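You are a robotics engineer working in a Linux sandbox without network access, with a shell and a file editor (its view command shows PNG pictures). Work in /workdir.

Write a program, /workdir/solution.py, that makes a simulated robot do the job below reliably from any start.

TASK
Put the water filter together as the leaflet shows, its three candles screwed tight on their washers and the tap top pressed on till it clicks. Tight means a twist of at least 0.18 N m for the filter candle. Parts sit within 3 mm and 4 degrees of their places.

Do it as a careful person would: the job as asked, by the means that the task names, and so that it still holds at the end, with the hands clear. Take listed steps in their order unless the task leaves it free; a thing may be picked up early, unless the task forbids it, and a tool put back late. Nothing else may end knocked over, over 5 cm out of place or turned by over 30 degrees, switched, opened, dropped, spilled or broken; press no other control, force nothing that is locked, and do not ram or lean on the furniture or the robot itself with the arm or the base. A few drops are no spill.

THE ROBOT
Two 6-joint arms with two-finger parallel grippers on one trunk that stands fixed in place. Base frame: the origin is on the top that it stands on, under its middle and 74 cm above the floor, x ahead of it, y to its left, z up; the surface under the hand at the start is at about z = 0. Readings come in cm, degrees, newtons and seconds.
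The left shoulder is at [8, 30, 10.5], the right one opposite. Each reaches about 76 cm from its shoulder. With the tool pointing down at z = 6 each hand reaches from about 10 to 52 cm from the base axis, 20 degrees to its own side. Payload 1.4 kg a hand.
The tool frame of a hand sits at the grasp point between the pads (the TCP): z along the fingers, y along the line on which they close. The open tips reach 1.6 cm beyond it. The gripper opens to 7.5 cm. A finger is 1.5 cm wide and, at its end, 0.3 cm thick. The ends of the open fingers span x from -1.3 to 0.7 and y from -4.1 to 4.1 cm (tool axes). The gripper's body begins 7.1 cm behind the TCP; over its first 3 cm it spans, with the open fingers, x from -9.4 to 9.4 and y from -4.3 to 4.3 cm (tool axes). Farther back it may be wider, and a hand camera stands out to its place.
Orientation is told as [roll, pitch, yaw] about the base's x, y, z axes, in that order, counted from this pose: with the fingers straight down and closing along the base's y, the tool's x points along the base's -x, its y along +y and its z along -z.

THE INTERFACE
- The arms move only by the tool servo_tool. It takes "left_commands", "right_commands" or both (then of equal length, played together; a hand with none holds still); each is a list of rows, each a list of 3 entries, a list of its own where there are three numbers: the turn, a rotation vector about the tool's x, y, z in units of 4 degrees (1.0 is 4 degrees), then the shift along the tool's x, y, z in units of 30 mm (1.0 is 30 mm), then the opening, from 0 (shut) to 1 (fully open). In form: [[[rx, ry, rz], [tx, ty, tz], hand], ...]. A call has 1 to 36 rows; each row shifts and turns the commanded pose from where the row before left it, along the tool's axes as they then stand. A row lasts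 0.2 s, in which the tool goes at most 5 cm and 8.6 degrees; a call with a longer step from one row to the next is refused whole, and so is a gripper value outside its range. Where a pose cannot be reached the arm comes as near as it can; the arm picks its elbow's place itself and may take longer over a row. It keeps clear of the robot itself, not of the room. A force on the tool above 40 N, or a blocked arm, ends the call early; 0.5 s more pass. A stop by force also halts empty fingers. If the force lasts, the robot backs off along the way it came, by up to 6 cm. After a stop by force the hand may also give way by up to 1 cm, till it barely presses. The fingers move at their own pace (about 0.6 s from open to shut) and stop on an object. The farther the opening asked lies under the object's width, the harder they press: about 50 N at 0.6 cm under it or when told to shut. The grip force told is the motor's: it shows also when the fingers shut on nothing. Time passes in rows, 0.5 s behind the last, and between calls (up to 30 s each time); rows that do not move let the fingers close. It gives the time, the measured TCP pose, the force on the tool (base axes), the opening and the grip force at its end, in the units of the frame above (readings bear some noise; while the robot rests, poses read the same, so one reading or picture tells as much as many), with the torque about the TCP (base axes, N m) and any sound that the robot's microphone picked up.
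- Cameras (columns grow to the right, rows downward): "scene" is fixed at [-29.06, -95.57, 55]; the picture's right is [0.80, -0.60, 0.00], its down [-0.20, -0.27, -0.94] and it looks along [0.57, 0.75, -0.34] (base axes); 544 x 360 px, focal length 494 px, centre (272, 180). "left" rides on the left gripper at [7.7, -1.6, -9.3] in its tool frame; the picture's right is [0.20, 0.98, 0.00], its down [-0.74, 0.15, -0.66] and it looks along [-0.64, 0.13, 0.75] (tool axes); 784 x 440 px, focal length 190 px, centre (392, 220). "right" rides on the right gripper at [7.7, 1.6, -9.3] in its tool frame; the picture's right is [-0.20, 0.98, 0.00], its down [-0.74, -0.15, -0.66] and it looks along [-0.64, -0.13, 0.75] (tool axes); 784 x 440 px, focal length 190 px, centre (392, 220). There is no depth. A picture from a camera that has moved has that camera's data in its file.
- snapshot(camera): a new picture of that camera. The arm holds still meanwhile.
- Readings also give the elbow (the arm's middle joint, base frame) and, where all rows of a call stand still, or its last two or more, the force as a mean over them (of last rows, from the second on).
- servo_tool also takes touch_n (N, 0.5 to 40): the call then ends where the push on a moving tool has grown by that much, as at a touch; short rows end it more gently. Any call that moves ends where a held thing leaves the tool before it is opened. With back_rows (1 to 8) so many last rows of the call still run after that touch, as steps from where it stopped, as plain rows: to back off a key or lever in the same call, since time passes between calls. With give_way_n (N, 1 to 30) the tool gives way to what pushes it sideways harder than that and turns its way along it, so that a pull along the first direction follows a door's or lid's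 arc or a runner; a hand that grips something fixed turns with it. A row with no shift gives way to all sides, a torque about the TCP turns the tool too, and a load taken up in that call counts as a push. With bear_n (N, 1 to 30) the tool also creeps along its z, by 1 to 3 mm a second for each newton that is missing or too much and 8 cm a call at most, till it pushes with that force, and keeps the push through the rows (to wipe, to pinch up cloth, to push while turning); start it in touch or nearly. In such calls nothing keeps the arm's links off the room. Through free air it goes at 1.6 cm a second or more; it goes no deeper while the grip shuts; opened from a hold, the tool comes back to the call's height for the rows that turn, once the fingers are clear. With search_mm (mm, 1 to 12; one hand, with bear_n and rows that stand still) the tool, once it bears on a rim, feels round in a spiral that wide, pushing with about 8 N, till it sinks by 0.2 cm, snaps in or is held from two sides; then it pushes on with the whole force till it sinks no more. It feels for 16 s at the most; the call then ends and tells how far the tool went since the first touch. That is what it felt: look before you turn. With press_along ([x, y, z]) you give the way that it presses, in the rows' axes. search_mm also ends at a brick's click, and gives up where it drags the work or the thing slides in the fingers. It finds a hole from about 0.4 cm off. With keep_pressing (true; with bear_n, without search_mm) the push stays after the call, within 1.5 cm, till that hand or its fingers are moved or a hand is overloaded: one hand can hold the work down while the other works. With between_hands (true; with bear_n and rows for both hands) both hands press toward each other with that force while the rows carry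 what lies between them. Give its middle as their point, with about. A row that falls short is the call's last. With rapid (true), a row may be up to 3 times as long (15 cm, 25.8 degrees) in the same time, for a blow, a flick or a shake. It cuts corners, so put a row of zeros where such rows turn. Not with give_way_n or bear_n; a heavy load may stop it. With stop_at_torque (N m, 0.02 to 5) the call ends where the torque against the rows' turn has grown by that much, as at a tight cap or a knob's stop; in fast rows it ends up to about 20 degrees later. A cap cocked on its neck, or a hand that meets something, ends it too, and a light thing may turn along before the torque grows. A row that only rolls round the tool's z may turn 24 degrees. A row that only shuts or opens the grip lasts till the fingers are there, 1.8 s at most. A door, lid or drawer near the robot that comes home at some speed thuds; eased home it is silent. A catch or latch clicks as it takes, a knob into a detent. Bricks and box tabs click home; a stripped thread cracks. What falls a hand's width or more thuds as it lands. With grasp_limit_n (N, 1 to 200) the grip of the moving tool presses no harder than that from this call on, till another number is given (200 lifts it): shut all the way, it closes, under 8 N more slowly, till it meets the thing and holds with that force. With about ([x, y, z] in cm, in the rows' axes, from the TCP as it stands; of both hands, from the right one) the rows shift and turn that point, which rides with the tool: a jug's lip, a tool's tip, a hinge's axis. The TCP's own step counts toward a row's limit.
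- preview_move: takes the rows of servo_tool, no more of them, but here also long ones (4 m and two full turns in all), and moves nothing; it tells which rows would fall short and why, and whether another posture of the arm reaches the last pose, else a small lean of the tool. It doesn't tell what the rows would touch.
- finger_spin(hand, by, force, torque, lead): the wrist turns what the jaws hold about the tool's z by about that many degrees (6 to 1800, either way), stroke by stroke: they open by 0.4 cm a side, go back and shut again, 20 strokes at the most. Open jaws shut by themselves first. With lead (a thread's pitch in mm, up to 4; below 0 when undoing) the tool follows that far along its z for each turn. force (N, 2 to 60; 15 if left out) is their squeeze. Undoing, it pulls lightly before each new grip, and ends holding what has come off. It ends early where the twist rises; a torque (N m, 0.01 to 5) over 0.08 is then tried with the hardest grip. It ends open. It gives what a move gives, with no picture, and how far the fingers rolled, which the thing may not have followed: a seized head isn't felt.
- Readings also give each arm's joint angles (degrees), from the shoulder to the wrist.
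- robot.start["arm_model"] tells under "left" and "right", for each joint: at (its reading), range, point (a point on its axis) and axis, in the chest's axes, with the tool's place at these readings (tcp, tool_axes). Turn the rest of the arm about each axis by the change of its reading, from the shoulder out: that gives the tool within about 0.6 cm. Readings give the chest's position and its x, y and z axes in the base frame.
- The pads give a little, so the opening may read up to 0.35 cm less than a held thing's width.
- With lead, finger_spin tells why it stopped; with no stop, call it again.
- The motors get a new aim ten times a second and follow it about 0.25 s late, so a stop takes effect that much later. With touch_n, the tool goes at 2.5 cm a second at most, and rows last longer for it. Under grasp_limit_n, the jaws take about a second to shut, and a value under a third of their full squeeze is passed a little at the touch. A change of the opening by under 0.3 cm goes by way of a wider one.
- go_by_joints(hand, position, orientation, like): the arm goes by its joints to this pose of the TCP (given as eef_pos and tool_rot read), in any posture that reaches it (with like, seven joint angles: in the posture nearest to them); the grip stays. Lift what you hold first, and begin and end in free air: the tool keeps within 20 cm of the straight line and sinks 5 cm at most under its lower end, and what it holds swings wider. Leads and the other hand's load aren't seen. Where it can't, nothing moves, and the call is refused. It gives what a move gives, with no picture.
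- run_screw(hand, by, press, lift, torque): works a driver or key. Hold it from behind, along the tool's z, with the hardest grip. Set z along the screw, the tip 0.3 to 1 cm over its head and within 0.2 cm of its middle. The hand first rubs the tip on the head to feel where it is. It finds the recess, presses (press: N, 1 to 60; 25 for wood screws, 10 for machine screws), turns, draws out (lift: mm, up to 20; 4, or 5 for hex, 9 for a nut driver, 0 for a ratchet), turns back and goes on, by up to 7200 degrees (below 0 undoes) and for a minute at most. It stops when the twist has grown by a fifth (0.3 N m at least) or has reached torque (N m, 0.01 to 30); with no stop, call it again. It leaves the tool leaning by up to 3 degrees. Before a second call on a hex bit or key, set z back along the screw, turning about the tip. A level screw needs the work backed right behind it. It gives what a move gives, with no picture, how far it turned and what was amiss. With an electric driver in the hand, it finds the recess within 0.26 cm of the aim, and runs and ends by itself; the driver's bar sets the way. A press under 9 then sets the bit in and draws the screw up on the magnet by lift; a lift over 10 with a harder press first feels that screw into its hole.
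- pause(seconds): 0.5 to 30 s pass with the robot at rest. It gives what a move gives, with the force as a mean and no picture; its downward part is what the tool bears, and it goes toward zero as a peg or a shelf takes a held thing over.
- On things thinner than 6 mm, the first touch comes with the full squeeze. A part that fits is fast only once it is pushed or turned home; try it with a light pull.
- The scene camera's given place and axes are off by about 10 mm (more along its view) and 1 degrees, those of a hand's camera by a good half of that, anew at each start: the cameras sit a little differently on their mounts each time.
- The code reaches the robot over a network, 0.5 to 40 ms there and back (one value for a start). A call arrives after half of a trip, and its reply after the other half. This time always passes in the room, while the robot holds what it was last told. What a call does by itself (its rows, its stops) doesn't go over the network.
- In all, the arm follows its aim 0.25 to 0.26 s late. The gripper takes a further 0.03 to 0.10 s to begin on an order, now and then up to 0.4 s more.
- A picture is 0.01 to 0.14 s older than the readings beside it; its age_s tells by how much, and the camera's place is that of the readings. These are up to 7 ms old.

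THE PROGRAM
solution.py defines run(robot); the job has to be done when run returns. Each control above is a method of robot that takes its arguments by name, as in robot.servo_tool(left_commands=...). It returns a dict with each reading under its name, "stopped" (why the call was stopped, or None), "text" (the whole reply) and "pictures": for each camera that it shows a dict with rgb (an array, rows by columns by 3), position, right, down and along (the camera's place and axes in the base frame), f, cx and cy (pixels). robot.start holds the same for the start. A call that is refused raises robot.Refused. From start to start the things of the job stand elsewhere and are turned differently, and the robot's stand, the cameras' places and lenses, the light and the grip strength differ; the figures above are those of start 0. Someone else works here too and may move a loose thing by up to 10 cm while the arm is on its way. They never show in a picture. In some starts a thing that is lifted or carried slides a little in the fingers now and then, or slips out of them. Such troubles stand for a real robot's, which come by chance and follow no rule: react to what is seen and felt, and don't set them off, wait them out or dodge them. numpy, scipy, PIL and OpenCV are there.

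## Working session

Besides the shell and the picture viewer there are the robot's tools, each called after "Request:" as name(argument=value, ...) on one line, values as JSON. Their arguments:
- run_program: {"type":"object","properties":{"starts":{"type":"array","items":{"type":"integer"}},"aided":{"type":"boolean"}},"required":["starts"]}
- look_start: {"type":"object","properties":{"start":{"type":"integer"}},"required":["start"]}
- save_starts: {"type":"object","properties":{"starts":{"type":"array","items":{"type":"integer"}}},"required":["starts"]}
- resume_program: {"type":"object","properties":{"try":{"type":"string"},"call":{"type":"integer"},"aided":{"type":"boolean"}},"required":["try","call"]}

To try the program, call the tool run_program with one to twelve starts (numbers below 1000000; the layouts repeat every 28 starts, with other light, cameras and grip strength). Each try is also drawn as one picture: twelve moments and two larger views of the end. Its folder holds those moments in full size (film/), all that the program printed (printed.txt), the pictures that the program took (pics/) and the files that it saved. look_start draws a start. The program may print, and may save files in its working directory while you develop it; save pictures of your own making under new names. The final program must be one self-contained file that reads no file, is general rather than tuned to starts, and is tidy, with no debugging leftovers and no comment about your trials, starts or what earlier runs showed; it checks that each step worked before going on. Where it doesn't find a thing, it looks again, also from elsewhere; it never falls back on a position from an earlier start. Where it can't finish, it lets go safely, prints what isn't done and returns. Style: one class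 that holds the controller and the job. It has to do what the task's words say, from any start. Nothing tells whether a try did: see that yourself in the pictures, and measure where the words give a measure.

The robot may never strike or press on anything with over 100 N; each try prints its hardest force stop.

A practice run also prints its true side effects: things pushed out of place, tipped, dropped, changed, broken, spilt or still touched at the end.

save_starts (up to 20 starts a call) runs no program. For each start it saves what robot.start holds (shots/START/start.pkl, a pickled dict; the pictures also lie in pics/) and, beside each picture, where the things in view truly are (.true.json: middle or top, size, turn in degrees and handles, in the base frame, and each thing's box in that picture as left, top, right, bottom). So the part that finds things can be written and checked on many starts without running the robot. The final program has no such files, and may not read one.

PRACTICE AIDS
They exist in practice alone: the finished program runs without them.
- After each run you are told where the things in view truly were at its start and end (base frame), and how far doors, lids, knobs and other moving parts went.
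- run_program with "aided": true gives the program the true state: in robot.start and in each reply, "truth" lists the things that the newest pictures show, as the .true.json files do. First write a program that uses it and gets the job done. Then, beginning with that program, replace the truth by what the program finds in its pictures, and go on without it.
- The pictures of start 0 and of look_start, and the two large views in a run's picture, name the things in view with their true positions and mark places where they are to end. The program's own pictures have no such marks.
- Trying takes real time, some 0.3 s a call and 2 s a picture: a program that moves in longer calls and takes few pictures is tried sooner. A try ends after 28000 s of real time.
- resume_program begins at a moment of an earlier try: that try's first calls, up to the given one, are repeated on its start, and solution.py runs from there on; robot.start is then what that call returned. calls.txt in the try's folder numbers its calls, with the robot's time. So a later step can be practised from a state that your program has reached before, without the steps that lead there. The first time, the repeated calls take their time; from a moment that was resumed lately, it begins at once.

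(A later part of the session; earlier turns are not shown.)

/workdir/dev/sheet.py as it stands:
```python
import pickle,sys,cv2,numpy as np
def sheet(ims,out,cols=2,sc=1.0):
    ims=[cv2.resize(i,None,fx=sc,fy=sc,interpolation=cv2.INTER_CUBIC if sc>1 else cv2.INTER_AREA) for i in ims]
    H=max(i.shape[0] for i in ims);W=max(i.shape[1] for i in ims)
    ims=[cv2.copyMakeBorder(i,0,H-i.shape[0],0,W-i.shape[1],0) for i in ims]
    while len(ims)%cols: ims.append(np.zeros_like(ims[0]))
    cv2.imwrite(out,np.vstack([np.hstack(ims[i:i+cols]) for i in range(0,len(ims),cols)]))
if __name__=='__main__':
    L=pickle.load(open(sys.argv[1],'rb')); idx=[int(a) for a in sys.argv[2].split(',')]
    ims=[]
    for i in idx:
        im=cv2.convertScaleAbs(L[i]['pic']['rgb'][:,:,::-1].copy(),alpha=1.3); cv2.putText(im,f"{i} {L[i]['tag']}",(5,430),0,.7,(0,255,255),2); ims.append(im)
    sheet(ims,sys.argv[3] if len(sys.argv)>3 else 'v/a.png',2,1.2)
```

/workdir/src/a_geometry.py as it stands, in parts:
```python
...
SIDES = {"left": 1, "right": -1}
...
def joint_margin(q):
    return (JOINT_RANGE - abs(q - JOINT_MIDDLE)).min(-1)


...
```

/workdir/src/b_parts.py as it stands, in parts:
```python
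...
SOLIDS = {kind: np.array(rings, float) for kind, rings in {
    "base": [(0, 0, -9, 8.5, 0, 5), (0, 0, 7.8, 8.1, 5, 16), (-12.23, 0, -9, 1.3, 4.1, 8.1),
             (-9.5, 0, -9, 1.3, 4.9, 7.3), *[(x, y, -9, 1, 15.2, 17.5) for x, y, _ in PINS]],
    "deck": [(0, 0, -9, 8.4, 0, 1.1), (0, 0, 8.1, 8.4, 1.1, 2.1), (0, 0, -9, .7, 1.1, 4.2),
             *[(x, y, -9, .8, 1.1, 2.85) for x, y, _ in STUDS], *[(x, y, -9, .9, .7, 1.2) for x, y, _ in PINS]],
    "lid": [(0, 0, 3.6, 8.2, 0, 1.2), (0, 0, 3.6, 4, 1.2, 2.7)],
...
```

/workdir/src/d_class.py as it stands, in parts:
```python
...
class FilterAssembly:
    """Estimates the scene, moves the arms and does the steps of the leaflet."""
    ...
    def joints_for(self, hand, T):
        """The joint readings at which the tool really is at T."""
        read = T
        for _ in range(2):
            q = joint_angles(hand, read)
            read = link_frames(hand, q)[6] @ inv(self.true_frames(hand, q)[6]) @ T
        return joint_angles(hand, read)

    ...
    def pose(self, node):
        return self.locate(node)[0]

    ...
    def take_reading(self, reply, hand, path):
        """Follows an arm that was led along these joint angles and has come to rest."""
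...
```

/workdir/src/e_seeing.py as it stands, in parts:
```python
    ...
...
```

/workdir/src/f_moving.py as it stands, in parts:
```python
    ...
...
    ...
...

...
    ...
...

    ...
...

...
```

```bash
                 "black": (bright < level - 0.13) & (abs(blue - 0.05) < 0.25),
                 "white": (bright > level + 0.06) & (abs(blue) < 0.2) & (red < 0.045),
                 "pale": (bright > level + 0.1) & (blue > -0.2) & (blue < 0.55),
                 "tinted": (blue > -0.1) & (blue < 0.5) & (abs(bright - level) < 0.18)}
        known, to_camera = np.zeros(wood.shape, "u1"), inv(self.pose(self.arms[view.hand].camera))
        circle = turn(2, np.arange(0, 360, 20))[:, :3, 0]
        for part in self.parts:
            for x, y, _, radius, *heights in SOLIDS[part.kind] if not part.missed else []:
                seen = apply(to_camera @ self.pose(part), np.vstack([circle * radius + [x, y, z] for z in heights]))
                if seen[:, 2].min() > 0.5:
                    cv2.fillConvexPoly(known, cv2.convexHull(project(view, seen).round().astype("i4")), 1)
        masks["open"] = (view.free > 0) & (known == 0)
        return {name: (mask & masks["open"]).astype("f4") for name, mask in masks.items()}

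    def from_above(self, view, camera, image, cells, height):
        seen = apply(inv(camera), np.dstack([cells, np.full(cells.shape[:2], height)]))
        return sample(image, project(view, seen), cv2.BORDER_CONSTANT)

    def likely_places(self, view, masks, kind):
        """Places on the table where the picture shows something like this kind of part."""
        colour, height, inner, outer = MARKS[kind]
        step, camera = np.clip(outer / 4, 0.3, 1), self.pose(self.arms[view.hand].camera)
        xs, ys = np.arange(-3, 74, step), np.arange(-45, 85, step)
        cells = grid(xs, ys).reshape(len(xs), len(ys), 2)
        radii = np.hypot(*np.meshgrid(*[np.arange(-7 - outer // step, 8 + outer // step) * step] * 2))
        ring, around = (radii >= inner) & (radii <= outer), (radii > 1.3 * outer) & (radii < 1.3 * outer + 3 * step)
        kernel = ring / ring.sum() - 0.8 * around / around.sum()
        score = cv2.filter2D(self.from_above(view, camera, masks[colour], cells, height), -1, kernel)
        score[norm(cells - camera[:2, 3], axis=-1) > min(2.5 * (camera[2, 3] - height), 35 + 4 * outer)] = 0
        for _ in range(2 + COUNTS[kind]):
            best = np.unravel_index(score.argmax(), score.shape)
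            if score[best] < 0.3:
                return
            yield cells[best]
            score[norm(cells - cells[best], axis=-1) < max(1.2 * outer, 3)] = 0

    def try_place(self, view, part, place):
        """Fits a part that may stand about here, turned any way."""
        slack = 0.3 + 0.15 * MARKS[part.kind][3] * (2 if part.kind == "tank" else 1)
        self.put(part, None, shift(*place, 0), spread([slack, slack, 0.02], [0.1, 0.1, 0]))
        fit = self.fit_part(view, part)
        if fit and fit.share > 0.35 and part.kind in PERIODS:
            camera, others = self.pose(self.arms[view.hand].camera), self.scene(part)

            def support(yaw):
                T = fit.pose @ turn(2, yaw)
                edges = expected_edges(view, camera, part.kind, T, others)
                if edges is None:
                    return -np.inf
                pixels = project(view, apply(inv(camera) @ T, edges.points))[:, None]
                strength = edge_strength(view, pixels, edges.normals, edges.jumps, 2.5)
                return (np.clip(strength, 0, 0.5) - 0.15).sum()
            yaw = max(range(0, PERIODS[part.kind], 5), key=support) + heading(fit.pose[:2, 0])
            self.put(part, None, shift(*place, 0) @ turn(2, yaw), spread([slack, slack, 0.02], [0.1, 0.1, 3]))
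            fit = self.fit_part(view, part)
        return fit

    def detect(self, view):
        """Searches a picture for the parts that are not known, or not where they were."""
        masks = self.colour_masks(view)
        for kind in SHAPES:
            for place in self.likely_places(view, masks, kind):
                lost = [p for p in self.all_of(kind) if p.missed and p.parent is None]
                if len(self.all_of(kind)) == COUNTS[kind] and not lost:
                    break
                if any(norm(self.pose(p)[:2, 3] - place) < SOLIDS[p.kind][0, 3] + SOLIDS[kind][0, 3] - 0.5
                       for p in self.parts if p.parent is None and p not in lost):
                    continue
                near = min(lost, key=lambda p: norm(p.pose[:2, 3] - place), default=None)
                if near and len(self.all_of(kind)) < COUNTS[kind] and norm(near.pose[:2, 3] - place) > 12:
                    near = None
                free = set(range(2 * (ARM_ERRORS + 6), STATE_SIZE, 6)) - {p.at for p in self.parts}
                part = near or Record(kind=kind, at=min(free), seen=0)
                before = dict(vars(part)), self.covariance.copy()
                fit = self.try_place(view, part, place)
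                self.note("try", view, part, place, fit)
                if fit and fit.good and fit.share > 0.65 and fit.count > 8 + 6 * MARKS[kind][3]:
                    self.parts += [] if near else [part]
                    self.loosen(part, spread([20, 20, 0], 0))
                    self.learn(fit.J, fit.matrix, fit.vector)
                    part.seen, view.fits[part.at] = part.seen + 1, fit
                    masks = self.colour_masks(view)
                else:
                    vars(part).update(before[0])
                    self.covariance = before[1]
        return masks

    def note(self, *what):
        pass

    def scan(self, hand, picture=None):
        """Looks, searches for missing parts and keeps what the picture tells of the room."""
        view = self.look(hand, picture)
        masks, arm = self.detect(view), self.arms[hand]
        self.sightings.append(Record(hand=hand, q=arm.q, focal=view.focal, centre=view.centre,
                                     wood=masks["wood"], open=masks["open"]))
        self.map_room()
        return view

    def map_room(self):
        """Finds the walls, and the heights of whatever else hides the table top."""
        levels = [0, 3, 6, 10, 15, 20]
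        bare, shown = np.zeros((len(levels), *TABLE.shape[:2]), bool), 0
        for view in self.sightings:
            camera = self.true_frames(view.hand, view.q)[6] @ self.arms[view.hand].camera.pose
            near = norm(TABLE - camera[:2, 3], axis=-1) < 3 * camera[2, 3]
            shown = shown + (near & (self.from_above(view, camera, view.open, TABLE, 0) > 0.9))
            for i, level in enumerate(levels):
                bare[i] |= near & (self.from_above(view, camera, view.wood, TABLE, level) > 0.9)
        bare[0] = cv2.morphologyEx(bare[0].astype("u1"), cv2.MORPH_OPEN, np.ones((2, 2), "u1"))
        self.walls = np.array([TABLE[bare[0].sum(1) > 8, 0, 0].max(initial=65),
                               TABLE[0, bare[0].sum(0) > 8, 1].max(initial=42)])
        hidden = (shown > 1) & ~bare[0] & (TABLE[..., 0] > 15) & (TABLE < self.walls - 2).all(-1)
        hidden = cv2.morphologyEx(hidden.astype("u1"), cv2.MORPH_OPEN, np.ones((5, 5), "u1")) > 0
        # What cannot be seen over, like the leaflet, is taken to lean back from its foot.
        slope = np.zeros(hidden.shape)
        for i in range(1, len(slope)):
            slope[i] = (slope[i - 1] + 1.55) * hidden[i]
        self.clutter = np.minimum(slope, np.where(bare.any(0), np.take(levels, bare.argmax(0)), 30))
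        self.room = None
E
cat > src/f_moving.py <<'E'

    # ------------------------------------------------------------ keeping clear

    def arm_spheres(self, hand, q, with_hand=True, gap=None):
        """Spheres that fill an arm, links first, for one or many sets of joint readings."""
        frames = self.true_frames(hand, q)
        groups = dict(LINK_SPHERES)
        if with_hand:
            groups[6] = hand_spheres(hand, self.arms[hand].gap if gap is None else gap)
        return np.concatenate([np.concatenate([apply(frames[i], s[:, :3]), np.broadcast_to(
            s[:, 3:], q.shape[:-1] + (len(s), 1))], -1) for i, s in groups.items()], -2)

    def clearance(self, hand, q, gap=None, load=None, ignore=()):
        """Least distance of the arm and its load (part, pose in the hand) from everything else, for each q."""
        spheres, links = self.arm_spheres(hand, q, True, gap), sum(map(len, LINK_SPHERES.values()))
        upper_arm, tool = spheres[:, None, :8], spheres[:, links:][:, ::-3, None]
        least = (norm((tool - upper_arm)[..., :3], axis=-1) - tool[..., 3] - upper_arm[..., 3]).min((1, 2)) - 1
        if load:
            shell = part_spheres(load[0].kind)
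            spheres = np.hstack([spheres, np.dstack([apply(self.true_frames(hand, q)[6] @ load[1], shell[:, :3]),
                                                     np.tile(shell[:, 3], (len(q), 1))])])
        spheres = spheres[:, len(LINK_SPHERES[0]):]
        points, radii = spheres[..., :3], spheres[..., 3]
        gaps = np.minimum(points[..., 2] + 1.0 * (radii < 0.65), (self.walls - points[..., :2]).min(-1) - 1)
        if self.room is None:
            self.room = distance_transform_edt(np.arange(1, 46) > self.clutter[..., None]) - 0.7
        cells = np.clip((points - [*TABLE[0, 0], 1]).round().astype(int), 0, np.array(self.room.shape) - 1)
        gaps = np.minimum(gaps, self.room[tuple(np.moveaxis(cells, -1, 0))] + 9 * (not self.clutter.any())) - radii
        other = next(h for h in SIDES if h != hand)
        balls = np.vstack([POLE_SPHERES, self.arm_spheres(other, self.arms[other].q)])
        balls = balls[(balls[:, 3] > 1) | (np.arange(len(balls)) % 4 == 0)] + [0, 0, 0, 1]
        rings = [np.c_[balls[:, :2], -9 + 0 * balls[:, 3], balls[:, 3], balls[:, 2:3] + balls[:, 3:] * [-0.8, 0.8]]]
        for part in self.parts:
            if part not in ignore and part is not self.arms[hand].held and not (load and part is load[0]):
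                T, solids = self.pose(part), SOLIDS[part.kind]
                rings.append(np.c_[apply(T, solids[:, :3] * [1, 1, 0])[:, :2], solids[:, 2:4], solids[:, 4:] + T[2, 3]])
        points, radii, gaps = points.reshape(-1, 3), radii.ravel(), gaps.ravel()
        for x, y, inner, outer, bottom, top in np.vstack(rings):
            i = np.flatnonzero(abs(points[:, 1] - y) < outer + radii + 4)
            r, z = np.hypot(points[i, 0] - x, points[i, 1] - y), points[i, 2]
            dr, dz = np.maximum(inner - r, r - outer), np.maximum(bottom - z, z - top)
            distance = np.hypot(np.maximum(dr, 0), np.maximum(dz, 0)) + np.minimum(np.maximum(dr, dz), 0)
            gaps[i] = np.minimum(gaps[i], distance - radii[i])
        least = np.minimum(least, gaps.reshape(len(q), -1).min(1))
        return np.minimum(np.minimum(least, 0.6 * (joint_margin(q) - 1)), 4)

    def load(self, hand):
        held = self.arms[hand].held
        return held and (held, held.pose)

    def route(self, hand, goal):
        """Joint angles of the corners of a free path to the goal's joint angles, or None."""
        start, load = self.arms[hand].q, self.load(hand)
        ends = np.array([start, goal])
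        tools = self.true_frames(hand, ends)[6]
        rng, count = np.random.default_rng(0), 400
        mix, side = rng.random((3, count)), rng.integers(0, 2, count)
        swing = np.where(mix[0] < 0.5, ends[side, 0], start[0] + (goal[0] - start[0]) * (2.6 * mix[0] - 1.45))
        radius = norm(tools[:, :2, 3] - shoulder(hand)[:2, 3], axis=1)[side] * np.where(mix[1] < 0.4, 1, 0.4 + 0.7 * mix[1])
        height = tools[side, 2, 3] + mix[2] ** 1.5 * (max(tools[:, 2, 3].max() + 8, 32) - tools[side, 2, 3])
        yaw = (heading(tools[:, :2, 1]) - 90 - ends[:, 0])[side] * (mix[0] < 0.4)
        tilt = lean(tools)[side] + rng.uniform(0, 1, count) ** 2 * 35
        vias = self.joints_for(hand, shift(*shoulder(hand)[:2, 3], 0) @ turn(2, swing) @ shift(radius, 0, height)
                               @ tool_pose(yaw, np.minimum(tilt, 65)))
        nodes = np.vstack([ends, vias[self.clearance(hand, vias, load=load) > 2][:90]])
        at_ends = self.clearance(hand, ends, load=load)
        lengths = norm((nodes[:, None] - nodes) * [1, 1, 0.8, 0.5, 0.4, 0.3], axis=-1) + 12
        checked = set()
        for _ in range(300):
            before = dijkstra(lengths, indices=1, return_predecessors=True)[1]
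            if before[0] < 0:
                break
            path = [0]
            while path[-1] != 1:
                path.append(before[path[-1]])
            for a, b in set(zip(path, path[1:])) - checked:
                qs = np.linspace(nodes[a], nodes[b], int(lengths[a, b] / 2))
                way = self.true_frames(hand, qs)[6][:, None, :3, 3] - tools[:, :3, 3]
                wanted = np.minimum((at_ends - 0.3 + 0.15 * norm(way, axis=-1)).min(1), 1.8)
                if (self.clearance(hand, qs, load=load) < wanted).any():
                    lengths[a, b] = lengths[b, a] = 0
                    break
                checked.add((a, b))
            else:
                return nodes[path]
        return None

    # ------------------------------------------------------------ moving

    def play(self, hand, poses, **options):
        """Leads a hand through poses, given as its readings would be; tells why it was stopped, if it was."""
        arm = self.arms[hand]
        for first in range(0, len(poses), 36):
            chunk = np.array(poses[first:first + 36])
            steps = [as_motion(step) for step in inv([arm.aim, *chunk[:-1]]) @ chunk]
            rows = [[(s[3:] / (4 * DEG)).tolist(), (s[:3] / 3).tolist(), float(arm.gap / FULL_GAP)] for s in steps]
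            reply = self.robot.servo_tool(**{hand + "_commands": rows}, **options)
            self.take_reading(reply, hand, joint_angles(hand, chunk))
            arm.aim = chunk[-1]
            if reply["stopped"]:
                arm.aim, arm.trim = self.read_pose(hand), np.zeros(3)
                return reply["stopped"]
        return None

    def go(self, hand, goal, speed=1.0):
        """Takes the tool to the pose by a free path."""
        arm, corners = self.arms[hand], self.route(hand, self.joints_for(hand, goal))
        if corners is None:
            raise Setback("no free path for the %s hand" % hand)
        corners[0], poses = joint_angles(hand, arm.aim), []
        for a, b in zip(corners, corners[1:]):
            fine = link_frames(hand, np.linspace(a, b, 13))[6]
            steps = np.array([as_motion(step) for step in inv(fine[:-1]) @ fine[1:]])
            rows = 12 * 1.57 * max(norm(steps[:, :3], axis=1).max() / 4.2, norm(steps[:, 3:], axis=1).max() / (7.8 * DEG))
            share = (1 - np.cos(np.linspace(0, np.pi, int(rows / speed) + 3)[1:, None])) / 2
            poses += list(link_frames(hand, a + share * (b - a))[6])
        arm.trim = np.zeros(3)
        stopped = self.play(hand, poses)
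        if stopped or norm((self.read_pose(hand) - arm.aim)[:3, 3]) > 2:
            arm.aim = self.read_pose(hand)
            raise Setback("the %s hand did not arrive (%s)" % (hand, stopped))

    def line(self, hand, goal, step=1.0):
        """Readings along a straight line to the pose, in steps of at most this length."""
        arm = self.arms[hand]
        end = shift(*arm.trim) @ link_frames(hand, self.joints_for(hand, goal))[6]
        motion = as_motion(inv(arm.aim) @ end)
        count = int(max(norm(motion[:3]) / step, norm(motion[3:]) / DEG / min(6 * step, 7))) + 1
        return [arm.aim @ as_pose(motion * (k + 1) / count) for k in range(count)]

    def slide(self, hand, goal, step=1.0, **options):
        return self.play(hand, self.line(hand, goal, step), **options)

    def rise(self, hand, height):
        """Straight up, tilting outward no more than the joints need."""
        start, poses = self.pose(hand), []
        outward = turn(2, self.arms[hand].q[0])
        tilts = outward @ turn(1, -np.arange(0, 50.0)) @ inv(outward)
        for z in np.linspace(start[2, 3], height, 12)[1:]:
            q = self.joints_for(hand, shift(*start[:2, 3], z) @ tilts @ shift(*-start[:3, 3]) @ start)
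            poses.append(link_frames(hand, q[np.minimum(joint_margin(q), 6).argmax()])[6])
        self.play(hand, poses)

    def station(self, hand, swing, radius, height, tilt):
        """A tool pose in the plane of the arm, swung toward the other arm by this angle."""
        return (shift(*shoulder(hand)[:2, 3], 0) @ turn(2, -swing * SIDES[hand]) @ shift(radius, 0, height)
                @ tool_pose(0, tilt))

    def visit(self, hand, goal):
        """Goes to a pose and scans from there, if the way is free."""
        q = self.joints_for(hand, goal)
        if self.clearance(hand, q[None], load=self.load(hand))[0] < 1.5 or self.route(hand, q) is None:
            return None
        self.go(hand, goal)
        return self.scan(hand)

    def survey(self):
        for hand in SIDES:
            self.scan(hand, self.robot.start["pictures"][hand])
            self.rise(hand, 25)
        for hand, stations in SURVEY.items():
            for station in stations:
                self.visit(hand, self.station(hand, *station))
E
python3 - <<'E'
import re
p='/workdir/src/a_geometry.py';s=open(p).read()
s=s.replace("from scipy.sparse.csgraph","from scipy.ndimage import distance_transform_edt\nfrom scipy.sparse.csgraph")
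open(p,'w').write(s)
p='/workdir/src/b_parts.py';s=open(p).read()
s+='''

def part_spheres(kind):
    """Small spheres on the rims of a part that is carried."""
    circles = [(x, y, outer, z) for x, y, _, outer, bottom, top in SOLIDS[kind] if outer > 0.82 or not x
               for z in np.linspace(bottom, top, 2 + int((top - bottom) / 3))]
    return np.array([(x + (r - 0.1) * np.cos(a), y + (r - 0.1) * np.sin(a), z, 0.1) for x, y, r, z in circles
                     for a in np.linspace(0, 2 * np.pi, 4 + int(3 * r), endpoint=False)])
'''
open(p,'w').write(s)
p='/workdir/src/d_class.py';s=open(p).read()
s=s.replace("\n\n\nclass FilterAssembly",'''
# Where the hands look from at first: swing toward the other arm, radius, height, tilt.
SURVEY = {"left": [(0, 32, 25, 24), (40, 30, 25, 22), (70, 28, 25, 20), (45, 20, 22, 4), (-40, 28, 25, 20),
                   (-60, 20, 22, 4), (-5, 22, 24, 10)],
          "right": [(0, 32, 25, 24), (35, 32, 25, 24), (65, 30, 25, 22), (55, 20, 22, 4), (10, 22, 24, 10)]}


class FilterAssembly''')
open(p,'w').write(s)
E
cat > dev/harness.py <<'E'


# ---- development harness
import pickle, os, time, traceback, copy
class Recorder:
    def __init__(s, robot, n=0):
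        s.r = robot; s.start = robot.start; s.Refused = robot.Refused; s.n = n; s.log = []
        s.log.append(('start', None, s.strip(robot.start)))
    def strip(s, r):
        r = dict(r); r['pictures'] = {k: {a: b for a, b in p.items() if a != 'rgb'} for k, p in r.get('pictures', {}).items()}
        return r
    def __getattr__(s, name):
        def call(**kw):
            s.n += 1; r = getattr(s.r, name)(**kw); s.log.append((name, kw, s.strip(r))); return r
        return call
def state(job): return {k: v for k, v in vars(job).items() if k not in ('robot', 'room')}
E
cat > dev/x4.py <<'E'
def run(robot):
    rec=Recorder(robot); job=FilterAssembly(rec); t0=time.process_time()
    try: job.survey()
    except Exception: traceback.print_exc()
    pickle.dump(rec.log,open('log.pkl','wb'))
    print(job.walls,[p.kind for p in job.parts],len(job.parts),time.process_time()-t0)
E
cat > build.sh <<'E'
#!/bin/bash
# build.sh [extra files] : concatenates src into solution.py
cd /workdir; cat src/*.py "$@" > solution.py; python3 -m py_compile solution.py
E
chmod +x build.sh; ./build.sh dev/harness.py dev/x4.py
cat > dev/lib.py <<'E'
import glob,pickle,sys,time,json,os
exec(compile(''.join(open(f).read() for f in sorted(glob.glob('/workdir/src/*.py'))),'/workdir/solution.py','exec'))
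from sheet import sheet
np.set_printoptions(linewidth=200,suppress=True,precision=2)
NAMES={'water filter base':'base','tap seal':'seal','tap top':'tap top','candle deck':'deck','sealing washer':'washer','upper tank':'tank','filter lid':'lid','strainer cup':'strainer','filler cap':'cap','filter candle':'candle'}
def true_pose(t):
    k=NAMES[t['name']];c=np.array(t['centre'],float);c[2]=t['foot_top_z'][0]
    if k=='base': return shift(*c)@turn(2,t['yaw']+90)@shift(1.79,0,0)
    if k=='deck': return shift(*c)@turn(2,t['yaw']+90)@shift(-.8,0,0)
    return shift(*c)
def draw(job,view,sc=2):
    im=cv2.resize(cv2.convertScaleAbs(view.rgb[:,:,::-1]*(1-.3*(view.free[...,None]==0)),alpha=1.3),None,fx=sc,fy=sc,interpolation=cv2.INTER_CUBIC)
    C=job.pose(job.arms[view.hand].camera)
    for p in job.parts:
        e=expected_edges(view,C,p.kind,job.pose(p),job.scene(p))
        if e is None: continue
        u=project(view,apply(inv(C)@job.pose(p),e.points));off,ok=edge_offsets(view,u,e,2)
        for a,o,g in zip(u,off,ok): cv2.circle(im,tuple(int(b) for b in ((a+.5)*sc-.5).round()),1,(0,255,0) if g and abs(o)<.8 else (0,255,255) if g else (0,0,255),-1)
    return im
def fs(f): return 'none' if f is None else f'n{f.count} sh{f.share:.2f} col{f.colours:.2f} sur{f.surprise:.0f} {"ok" if f.good else "BAD"}'
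E
cat > dev/t4.py <<'E'
from lib import *
L=pickle.load(open('runs/006_start0/log.pkl','rb'));start=pickle.load(open('shots/0/start.pkl','rb'))
job=FilterAssembly(Record(start=start));job.note=lambda w,v,p,pl,f:print('    try',p.kind,pl,fs(f))
truth=[(NAMES[t['name']],true_pose(t)) for l in L[:8] for t in l['truth'] if t['name'] in NAMES]
for h in SIDES: job.scan(h,start['pictures'][h])
ims=[]
for i in [0,1,2,3,4,12,13,16,18,19,39,40,41,42]:
    l=L[i];job.take_reading(l['read'],l['h'],[]);t0=time.time();v=job.scan(l['h'],l['pic']);print(i,l['h'],round(time.time()-t0,2),job.walls)
    for p in job.parts:
        T=job.pose(p);e=min([(T-U)[:3,3] for k,U in truth if k==p.kind],key=norm);print('  ',p.kind,e,fs(v.fits.get(p.at)))
    ims.append(draw(job,v,1))
sheet(ims[:6],'v/a.png',2,1.2)
E
python3 dev/t4.py 2>&1 | head -150
```

```text
    try base [42.  6.] n68 sh0.47 col0.84 sur1 BAD
    try base [33. 34.] n39 sh0.03 col0.85 sur2 BAD
    try deck [34. 36.] n135 sh0.87 col0.94 sur0 ok
    try candle [50.62  0.75] n56 sh0.05 col0.14 sur2 BAD
    try strainer [38.  9.] n80 sh0.11 col0.98 sur0 BAD
    try strainer [64. -5.] n29 sh0.03 col0.61 sur2 BAD
    try washer [57.3  36.45] n19 sh0.00 col1.00 sur0 BAD
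    try washer [52.35 33.75] n35 sh0.00 col0.97 sur0 BAD
    try washer [28.05 48.6 ] n13 sh0.00 col0.90 sur0 BAD
    try washer [55.95 33.75] n33 sh0.00 col1.00 sur0 BAD
    try washer [51.   31.05] n21 sh0.00 col0.69 sur0 BAD
    try tank [55. 32.] n27 sh0.89 col1.00 sur2 ok
    try tank [55.  1.] n28 sh0.07 col0.17 sur5 BAD
    try base [41.  0.] n33 sh0.76 col0.86 sur12 ok
    try base [65. -2.] n112 sh0.04 col0.86 sur8 BAD
    try base [ 56. -33.] n52 sh0.13 col0.61 sur17 BAD
    try lid [ 31. -26.] n104 sh0.77 col0.91 sur0 ok
    try cap [ 46. -25.] n40 sh1.00 col0.90 sur1 ok
    try candle [ 54.38 -33.  ] n58 sh0.16 col0.55 sur2 BAD
    try candle [35.25 -9.  ] n63 sh0.10 col0.73 sur0 BAD
    try strainer [ 60. -30.] n26 sh0.27 col0.80 sur8 BAD
    try strainer [ 47. -12.] n62 sh0.74 col0.84 sur3 ok
    try tap top [ 63.3  -34.38] n11 sh0.27 col0.86 sur1 BAD
    try tap top [35.67 -0.8 ] n19 sh0.32 col0.38 sur2 BAD
    try tap top [33.55  1.32] n14 sh0.07 col0.36 sur1 BAD
    try washer [ 30.75 -10.8 ] n8 sh1.00 col0.90 sur0 ok
    try tank [42.  4.] n23 sh0.22 col0.68 sur1 BAD
    try base [40.  6.] n206 sh0.76 col0.83 sur2 ok
    try strainer [40. 58.] n46 sh0.00 col1.00 sur0 BAD
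    try strainer [46. 57.] n45 sh0.00 col1.00 sur0 BAD
    try strainer [43. 70.] n35 sh0.00 col1.00 sur0 BAD
    try washer [37.5  47.25] n26 sh0.00 col0.41 sur0 BAD
    try tank [55. 31.] n92 sh0.91 col1.00 sur3 ok
0 left 0.69 [78. 49.]
   deck [-0.48  0.05  0.  ] n78 sh0.91 col0.98 sur1 ok
   lid [ 0.15 -0.11  0.  ] n15 sh1.00 col0.96 sur1 ok
   cap [ 0.17  0.02 -0.  ] n24 sh0.96 col0.93 sur1 ok
   strainer [-0.04 -0.18 -0.  ] n37 sh0.59 col0.18 sur4 BAD
   base [-0.15  0.15  0.  ] n206 sh0.76 col0.83 sur2 ok
   tank [-0.38  0.41  0.  ] n92 sh0.91 col1.00 sur3 ok
    try candle [ 12.38 -11.62] n29 sh0.76 col0.95 sur0 ok
    try candle [19.88  0.75] n33 sh0.30 col0.88 sur0 BAD
    try tap top [20.37 -4.2 ] n12 sh1.00 col0.91 sur0 ok
    try washer [ 31.2 -10.8] n14 sh0.71 col0.79 sur0 ok
1 left 0.22 [78. 49.]
   deck [-0.46  0.05  0.  ] n22 sh0.91 col1.00 sur1 ok
   lid [0.04 0.01 0.  ] n67 sh0.81 col0.95 sur1 ok
   cap [ 0.09  0.09 -0.  ] n24 sh1.00 col0.91 sur0 ok
   strainer [-0.01 -0.01 -0.  ] n29 sh0.66 col1.00 sur3 ok
   base [-0.16  0.17  0.  ] n222 sh0.78 col0.82 sur1 ok
   tank [-0.38  0.4   0.  ] n102 sh0.83 col1.00 sur2 ok
   candle [-0.12  0.06  0.  ] n29 sh0.76 col0.95 sur0 ok
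    try candle [20.62  8.25] n43 sh0.95 col0.92 sur0 ok
    try candle [19.5  0. ] n48 sh0.25 col0.90 sur1 BAD
    try tap top [20.8 -4.2] n13 sh1.00 col0.83 sur0 ok
    try washer [15.   -2.25] n16 sh1.00 col0.94 sur0 ok
    try washer [ 31.2 -10.8] n15 sh0.87 col0.72 sur0 ok
    try washer [  7.8  -23.85] n19 sh0.21 col1.00 sur0 BAD
2 left 0.24 [78. 49.]
   deck [-0.47  0.12 -0.  ] none
   lid [0.1  0.06 0.01] n60 sh0.95 col0.96 sur2 ok
   cap [ 0.14  0.18 -0.  ] n24 sh1.00 col0.87 sur0 ok
   strainer [ 0.05  0.11 -0.  ] n36 sh0.67 col0.96 sur0 ok
   base [-0.14  0.27  0.  ] n229 sh0.81 col0.87 sur0 ok
   tank [-0.41  0.47 -0.  ] n27 sh0.81 col1.00 sur2 ok
   candle [-0.08  0.06 -0.  ] n50 sh0.88 col0.89 sur1 ok
   candle [-0.33  0.12 -0.  ] n43 sh0.95 col0.92 sur0 ok
    try washer [ 31.2 -10.8] n15 sh0.87 col0.82 sur0 ok
3 left 0.19 [79. 49.]
   deck [-0.45  0.15  0.  ] none
   lid [0.22 0.06 0.  ] n68 sh0.88 col0.94 sur1 ok
   cap [0.27 0.21 0.  ] n19 sh0.95 col0.87 sur0 ok
   strainer [ 0.16  0.17 -0.01] n30 sh0.70 col0.77 sur1 ok
   base [-0.08  0.32  0.01] n230 sh0.75 col0.84 sur2 ok
   tank [-0.37  0.51 -0.  ] n104 sh0.81 col0.99 sur2 ok
   candle [ 0.01  0.07 -0.  ] none
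   candle [-0.27  0.14 -0.  ] none
4 left 0.2 [79. 48.]
   deck [-0.45  0.15 -0.  ] n79 sh0.82 col0.92 sur2 ok
   lid [0.13 0.09 0.  ] n31 sh0.90 col0.98 sur0 ok
   cap [0.16 0.24 0.  ] n21 sh1.00 col0.93 sur1 ok
   strainer [ 0.06  0.21 -0.01] n43 sh0.67 col0.81 sur1 ok
   base [-0.13  0.33  0.01] n219 sh0.72 col0.86 sur4 ok
   tank [-0.39  0.5  -0.  ] n76 sh0.87 col1.00 sur1 ok
   candle [-0.06  0.1  -0.  ] none
   candle [-0.31  0.17 -0.  ] none
    try candle [20.25  1.12] n47 sh0.23 col0.91 sur0 BAD
    try candle [25.88 19.5 ] n24 sh0.96 col0.93 sur0 ok
    try tap top [20.8 -4.2] n14 sh1.00 col0.90 sur0 ok
    try washer [ 31.2 -10.8] n15 sh0.67 col0.78 sur0 ok
12 left 0.27 [79. 49.]
   deck [-0.48  0.16 -0.  ] n35 sh0.91 col1.00 sur1 ok
   lid [0.2  0.08 0.  ] n69 sh0.88 col0.94 sur2 ok
   cap [0.24 0.26 0.  ] n9 sh1.00 col0.87 sur0 ok
   strainer [ 0.11  0.23 -0.01] n26 sh0.58 col0.95 sur0 ok
   base [-0.11  0.35  0.01] n205 sh0.72 col0.80 sur4 ok
   tank [-0.41  0.54 -0.  ] n100 sh0.82 col1.00 sur1 ok
   candle [ 0.01  0.09 -0.  ] n42 sh0.74 col0.95 sur1 ok
   candle [-0.28  0.11 -0.  ] n34 sh0.71 col0.89 sur3 ok
   candle [-0.3   0.18  0.  ] n24 sh0.96 col0.93 sur0 ok
    try washer [ 31.2 -10.8] n17 sh0.88 col0.84 sur0 ok
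13 left 0.24 [79. 49.]
   deck [-0.48  0.17 -0.  ] n22 sh0.91 col0.00 sur0 BAD
   lid [0.2  0.06 0.01] n84 sh0.80 col0.96 sur5 ok
   cap [0.24 0.25 0.  ] n32 sh1.00 col0.90 sur1 ok
   strainer [ 0.12  0.24 -0.01] n24 sh0.62 col0.74 sur0 ok
   base [-0.11  0.36  0.01] n157 sh0.81 col0.90 sur1 ok
   tank [-0.41  0.55  0.  ] n98 sh0.85 col1.00 sur0 ok
   candle [ 0.01  0.1  -0.  ] none
   candle [-0.27  0.12 -0.  ] none
   candle [-0.27  0.18 -0.  ] n24 sh0.83 col0.94 sur1 ok
    try washer [15.   -2.25] n18 sh0.89 col0.89 sur0 ok
    try washer [11.4   5.85] n20 sh1.00 col0.94 sur0 ok
    try washer [29.85 48.6 ] n26 sh0.00 col0.95 sur0 BAD
    try washer [14.1 27. ] n40 sh0.00 col0.67 sur0 BAD
    try washer [33.  48.6] n23 sh0.00 col0.94 sur0 BAD
    try seal [14.7 20.4] n22 sh1.00 col0.88 sur0 ok
16 left 0.28 [79. 49.]
   deck [-0.46  0.16 -0.  ] n148 sh0.83 col0.97 sur5 ok
   lid [0.06 0.06 0.01] none
   cap [0.1 0.2 0. ] none
   strainer [ 0.01  0.19 -0.01] none
   base [-0.18  0.32  0.01] n53 sh0.94 col1.00 sur5 ok
   tank [-0.42  0.48 -0.  ] n72 sh0.92 col1.00 sur1 ok
   candle [-0.09  0.12 -0.  ] n49 sh0.80 col0.94 sur2 ok
   candle [-0.34  0.13 -0.  ] n44 sh0.86 col0.88 sur2 ok
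   candle [-0.3   0.18 -0.  ] n58 sh0.97 col0.86 sur0 ok
   washer [-0.21  0.15 -0.  ] n20 sh1.00 col0.94 sur0 ok
   seal [-0.38  0.13  0.  ] n22 sh1.00 col0.88 sur0 ok
    try tap top [20.37 -4.2 ] n16 sh1.00 col0.92 sur0 ok
    try washer [15.   -2.25] none
    try washer [ 31.2 -10.8] n12 sh0.67 col0.80 sur0 ok
    try washer [28.95 49.05] n31 sh0.00 col0.95 sur0 BAD
    try washer [23.55 48.6 ] n16 sh0.19 col1.00 sur2 BAD
    try washer [39.3  48.15] n23 sh0.00 col0.51 sur0 BAD
18 left 0.3 [78. 49.]
   deck [-0.49  0.26  0.  ] n151 sh0.91 col0.95 sur1 ok
   lid [-0.01  0.13  0.01] n64 sh0.81 col0.98 sur2 ok
   cap [0.03 0.28 0.  ] n21 sh1.00 col0.88 sur1 ok
   strainer [-0.05  0.27 -0.01] none
   base [-0.23  0.41  0.01] n116 sh0.84 col0.91 sur12 ok
   tank [-0.48  0.53 -0.  ] n17 sh0.71 col1.00 sur2 ok
   candle [-0.16  0.23 -0.  ] n17 sh0.71 col0.97 sur1 ok
   candle [-0.37  0.24 -0.01] n59 sh0.81 col0.89 sur3 ok
   candle [-0.34  0.3  -0.01] n67 sh0.87 col0.86 sur2 ok
   washer [-0.27  0.26 -0.  ] none
   seal [-0.43  0.25  0.  ] none
    try base [42.  9.] n61 sh0.51 col0.80 sur11 BAD
    try washer [68.55 48.6 ] n16 sh0.00 col0.61 sur0 BAD
    try washer [41.1 48.6] n37 sh0.00 col0.74 sur0 BAD
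```

```bash
cd /workdir; sed -i 's/fit.count > 8 + 6 \* MARKS\[kind\]\[3\]/fit.count > 9 + 0.7 * MARKS[kind][3] ** 2/' src/e_seeing.py; ./build.sh dev/harness.py dev/x4.py
```

```text
(no output)
```

Request:
run_program(starts=[0,1,17], aided=true)

```text
start 0: the program ran to its end; ended at 18 s after 12 calls; force stops 0; side effects: none; picture: runs/008_start0/film.png
truly, at the start (base frame, cm): water filter base middle [39.7, 5.0, 8.8], turned -90.0 degrees; tap seal middle [14.9, 20.3, 1.3], turned -97.0 degrees; candle deck middle [33.4, 37.1, 2.1], turned 26.0 degrees; sealing washer middle [31.2, -11.0, 0.4], turned 179.0 degrees; sealing washer middle [11.5, 5.6, 0.4], turned 3.0 degrees; sealing washer middle [15.1, -2.4, 0.4], turned -176.0 degrees; upper tank middle [58.7, 30.9, 5.6], turned -97.0 degrees; filter lid middle [30.5, -25.5, 1.4], turned -90.0 degrees; strainer cup middle [47.4, -11.7, 1.4], turned 20.0 degrees; filler cap middle [46.6, -24.1, 1.5], turned -148.0 degrees; filter candle middle [26.1, 19.4, 4.2], turned -81.0 degrees; filter candle middle [21.0, 8.3, 4.2], turned -37.0 degrees; filter candle middle [12.6, -11.6, 4.2], turned 104.0 degrees; idli mould middle [46.5, -42.3, 2.1], turned -110.0 degrees; idli mould middle [30.0, -43.3, 2.1], turned -55.0 degrees; water filter leaflet middle [66.9, -19.4, 13.3], turned -89.0 degrees
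truly, at the end (base frame, cm): water filter base middle [39.7, 5.0, 8.8], turned -90.0 degrees; tap seal middle [14.9, 20.3, 1.3], turned -97.0 degrees; candle deck middle [33.4, 37.1, 2.1], turned 26.0 degrees; sealing washer middle [31.2, -11.0, 0.4], turned 179.0 degrees; sealing washer middle [11.5, 5.6, 0.4], turned 3.0 degrees; sealing washer middle [15.1, -2.4, 0.4], turned -176.0 degrees; upper tank middle [58.7, 30.9, 5.6], turned -97.0 degrees; filter lid middle [30.5, -25.5, 1.4], turned -90.0 degrees; strainer cup middle [47.4, -11.7, 1.4], turned 20.0 degrees; filler cap middle [46.6, -24.1, 1.5], turned -148.0 degrees; tap top middle [20.7, -4.2, 1.6], turned 163.0 degrees; filter candle middle [26.1, 19.4, 4.2], turned -81.0 degrees; filter candle middle [21.0, 8.3, 4.2], turned -37.0 degrees; filter candle middle [12.6, -11.6, 4.2], turned 104.0 degrees
[79. 49.] ['deck', 'lid', 'cap', 'strainer', 'base', 'tank', 'candle', 'tap top', 'washer', 'candle', 'candle', 'washer', 'washer', 'seal'] 14 4.006089062

start 1: the program ran to its end; ended at 19 s after 10 calls; force stops 0; side effects: none; picture: runs/008_start1/film.png
truly, at the start (base frame, cm): water filter base middle [36.8, 40.2, 8.8], turned -87.0 degrees; tap seal middle [19.7, 51.1, 1.3], turned 103.0 degrees; candle deck middle [31.7, 70.6, 2.1], turned -82.0 degrees; sealing washer middle [17.6, 22.4, 0.4], turned 89.0 degrees; sealing washer middle [35.4, 55.9, 0.4], turned -24.0 degrees; sealing washer middle [18.1, 38.3, 0.4], turned -37.0 degrees; upper tank middle [59.3, 60.7, 5.6], turned -94.0 degrees; filter lid middle [21.6, 9.6, 1.4], turned -90.0 degrees; strainer cup middle [40.2, 19.4, 1.4], turned 16.0 degrees; filler cap middle [42.5, 7.9, 1.5],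 turned 91.0 degrees; tap top middle [17.2, 32.0, 1.6], turned 13.0 degrees; filter candle middle [8.0, 60.9, 4.2], turned -34.0 degrees; filter candle middle [24.8, 23.4, 4.2], turned 168.0 degrees; filter candle middle [5.1, 45.1, 4.2], turned 18.0 degrees; idli mould middle [22.9, -24.0, 2.1], turned -90.0 degrees; steamer dish middle [32.5, -41.0, 7.9], turned -90.0 degrees
truly, at the end (base frame, cm): water filter base middle [36.8, 40.2, 8.8], turned -87.0 degrees; tap seal middle [19.7, 51.1, 1.3], turned 103.0 degrees; candle deck middle [31.7, 70.6, 2.1], turned -82.0 degrees; sealing washer middle [17.6, 22.4, 0.4], turned 89.0 degrees; sealing washer middle [35.4, 55.9, 0.4], turned -24.0 degrees; sealing washer middle [18.1, 38.3, 0.4], turned -37.0 degrees; upper tank middle [59.3, 60.7, 5.6], turned -94.0 degrees; filter lid middle [21.6, 9.6, 1.4], turned -90.0 degrees; strainer cup middle [40.2, 19.4, 1.4], turned 16.0 degrees; filler cap middle [42.5, 7.9, 1.5], turned 91.0 degrees; tap top middle [17.2, 32.0, 1.6], turned 13.0 degrees; filter candle middle [8.0, 60.9, 4.2], turned -34.0 degrees; filter candle middle [24.8, 23.4, 4.2], turned 168.0 degrees; filter candle middle [5.1, 45.1, 4.2], turned 18.0 degrees; idli mould middle [25.0, -8.3, 2.1], turned -55.0 degrees; water filter leaflet middle [61.9, 20.0, 13.3], turned -90.0 degrees
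[83. 83.] ['candle', 'candle', 'strainer', 'tap top', 'washer', 'washer', 'seal', 'cap', 'lid'] 9 4.521762718

start 17: the program ran to its end; ended at 19 s after 12 calls; force stops 0; side effects: none; picture: runs/008_start17/film.png
truly, at the start (base frame, cm): water filter base middle [37.7, 34.6, 8.8], turned -90.0 degrees; candle deck middle [33.8, 63.7, 2.1], turned -97.0 degrees; sealing washer middle [33.0, 12.8, 0.4], turned 34.0 degrees; sealing washer middle [14.9, 24.8, 0.4], turned -93.0 degrees; sealing washer middle [33.0, 20.3, 0.4], turned 137.0 degrees; upper tank middle [64.2, 52.7, 5.6], turned 162.0 degrees; filter lid middle [19.9, 6.5, 1.4], turned 90.0 degrees; strainer cup middle [44.6, 16.8, 1.4], turned 81.0 degrees; filler cap middle [49.5, 3.5, 1.5], turned 100.0 degrees; tap top middle [40.5, 3.8, 1.6], turned -69.0 degrees; filter candle middle [32.9, 48.5, 4.2], turned -23.0 degrees; filter candle middle [13.0, 50.1, 4.2], turned -14.0 degrees; filter candle middle [15.6, 39.9, 4.2], turned -39.0 degrees; steamer hood middle [51.6, -30.0, 8.8], turned -89.0 degrees; idli mould middle [27.9, -29.0, 2.1], turned -90.0 degrees; steamer dish middle [37.5, -46.0, 7.9], turned -90.0 degrees
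truly, at the end (base frame, cm): water filter base middle [37.7, 34.6, 8.8], turned -90.0 degrees; tap seal middle [18.9, 30.0, 1.3], turned 68.0 degrees; candle deck middle [33.8, 63.7, 2.1], turned -97.0 degrees; sealing washer middle [33.0, 12.8, 0.4], turned 34.0 degrees; sealing washer middle [14.9, 24.8, 0.4], turned -93.0 degrees; sealing washer middle [33.0, 20.3, 0.4], turned 137.0 degrees; upper tank middle [64.2, 52.7, 5.6], turned 162.0 degrees; filter lid middle [19.9, 6.5, 1.4], turned 90.0 degrees; strainer cup middle [44.6, 16.8, 1.4], turned 81.0 degrees; filler cap middle [49.5, 3.5, 1.5], turned 100.0 degrees; tap top middle [40.5, 3.8, 1.6], turned -69.0 degrees; filter candle middle [32.9, 48.5, 4.2], turned -23.0 degrees; filter candle middle [13.0, 50.1, 4.2], turned -14.0 degrees; filter candle middle [15.6, 39.9, 4.2], turned -39.0 degrees; idli mould middle [30.0, -13.3, 2.1], turned -55.0 degrees; idli mould middle [27.9, -29.0, 2.1], turned -90.0 degrees
[78. 78.] ['cap', 'tap top', 'washer', 'washer', 'base', 'deck', 'candle', 'strainer', 'lid', 'washer'] 10 4.569868748999999
```

```bash
cd /workdir; cat >> dev/lib.py <<'E'
def load_log(run):
    L=pickle.load(open(f'runs/{run}/log.pkl','rb'))
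    for n,(name,kw,r) in enumerate(L):
        for c,p in r['pictures'].items():
            p['rgb']=cv2.imread(f'runs/{run}/pics/{n:03d}_{c}.png')[:,:,::-1].copy()
    return L
class Replay:
    def __init__(s,L): s.L=L;s.n=0;s.start=L[0][2];s.Refused=RuntimeError
    def __getattr__(s,name):
        def call(**kw):
            s.n+=1;assert s.L[s.n][0]==name,(s.n,name,s.L[s.n][0]);return s.L[s.n][2]
        return call
def rescan(L,note=None,each=None):
    """runs the estimator over a log's pictures, whatever moves were made"""
    job=FilterAssembly(Record(start=L[0][2]))
    if note: job.note=note
    for h in SIDES:
        v=job.scan(h,L[0][2]['pictures'][h])
        if each: each(job,v,0)
    for n,(name,kw,r) in enumerate(L):
        if name=='servo_tool': job.take_reading(r,'left' if 'left_commands' in kw else 'right',[])
        if name=='snapshot' and kw['camera']!='scene':
            v=job.scan(kw['camera'],r['pictures'][kw['camera']])
            if each: each(job,v,n)
    return job
def room_picture(job):
    im=cv2.applyColorMap((job.clutter*8).clip(0,255).astype('u1'),cv2.COLORMAP_JET);im=cv2.resize(im,None,fx=4,fy=4,interpolation=0)
    px=lambda x,y:(int((y+75.5)*4),int((x+10.5)*4))
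    for p in job.parts: cv2.circle(im,px(*job.pose(p)[:2,3]),int(SOLIDS[p.kind][0,3]*4),(255,255,255),1)
    cv2.line(im,px(job.walls[0],-75),px(*job.walls),(0,255,0));cv2.line(im,px(-10,job.walls[1]),px(*job.walls),(0,255,0))
    return im[::-1,::-1].copy()
E
cat > dev/t5.py <<'E'
from lib import *
L=load_log(sys.argv[1]);job=rescan(L)
for h in SIDES:
    print(h,job.arms[h].q,job.clearance(h,job.arms[h].q[None]))
    for st in SURVEY[h]:
        q=job.joints_for(h,job.station(h,*st));print(st,q,joint_margin(q),job.clearance(h,q[None]),job.route(h,q) is not None)
cv2.imwrite('v/a.png',room_picture(job))
E
python3 dev/t5.py 008_start0
```

```text
[ WARN:0@0.254] global loadsave.cpp:275 findDecoder imread_('runs/008_start0/pics/004_left.png'): can't open/read file: check file path/integrity
Traceback (most recent call last):
  File "/workdir/dev/t5.py", line 2, in <module>
    L=load_log(sys.argv[1]);job=rescan(L)
  File "/workdir/dev/lib.py", line 25, in load_log
    p['rgb']=cv2.imread(f'runs/{run}/pics/{n:03d}_{c}.png')[:,:,::-1].copy()
             ~~~~~~~~~~~~~~~~~~~~~~~~~~~~~~~~~~~~~~~~~~~~~~^^^^^^^^^^
TypeError: 'NoneType' object is not subscriptable
```

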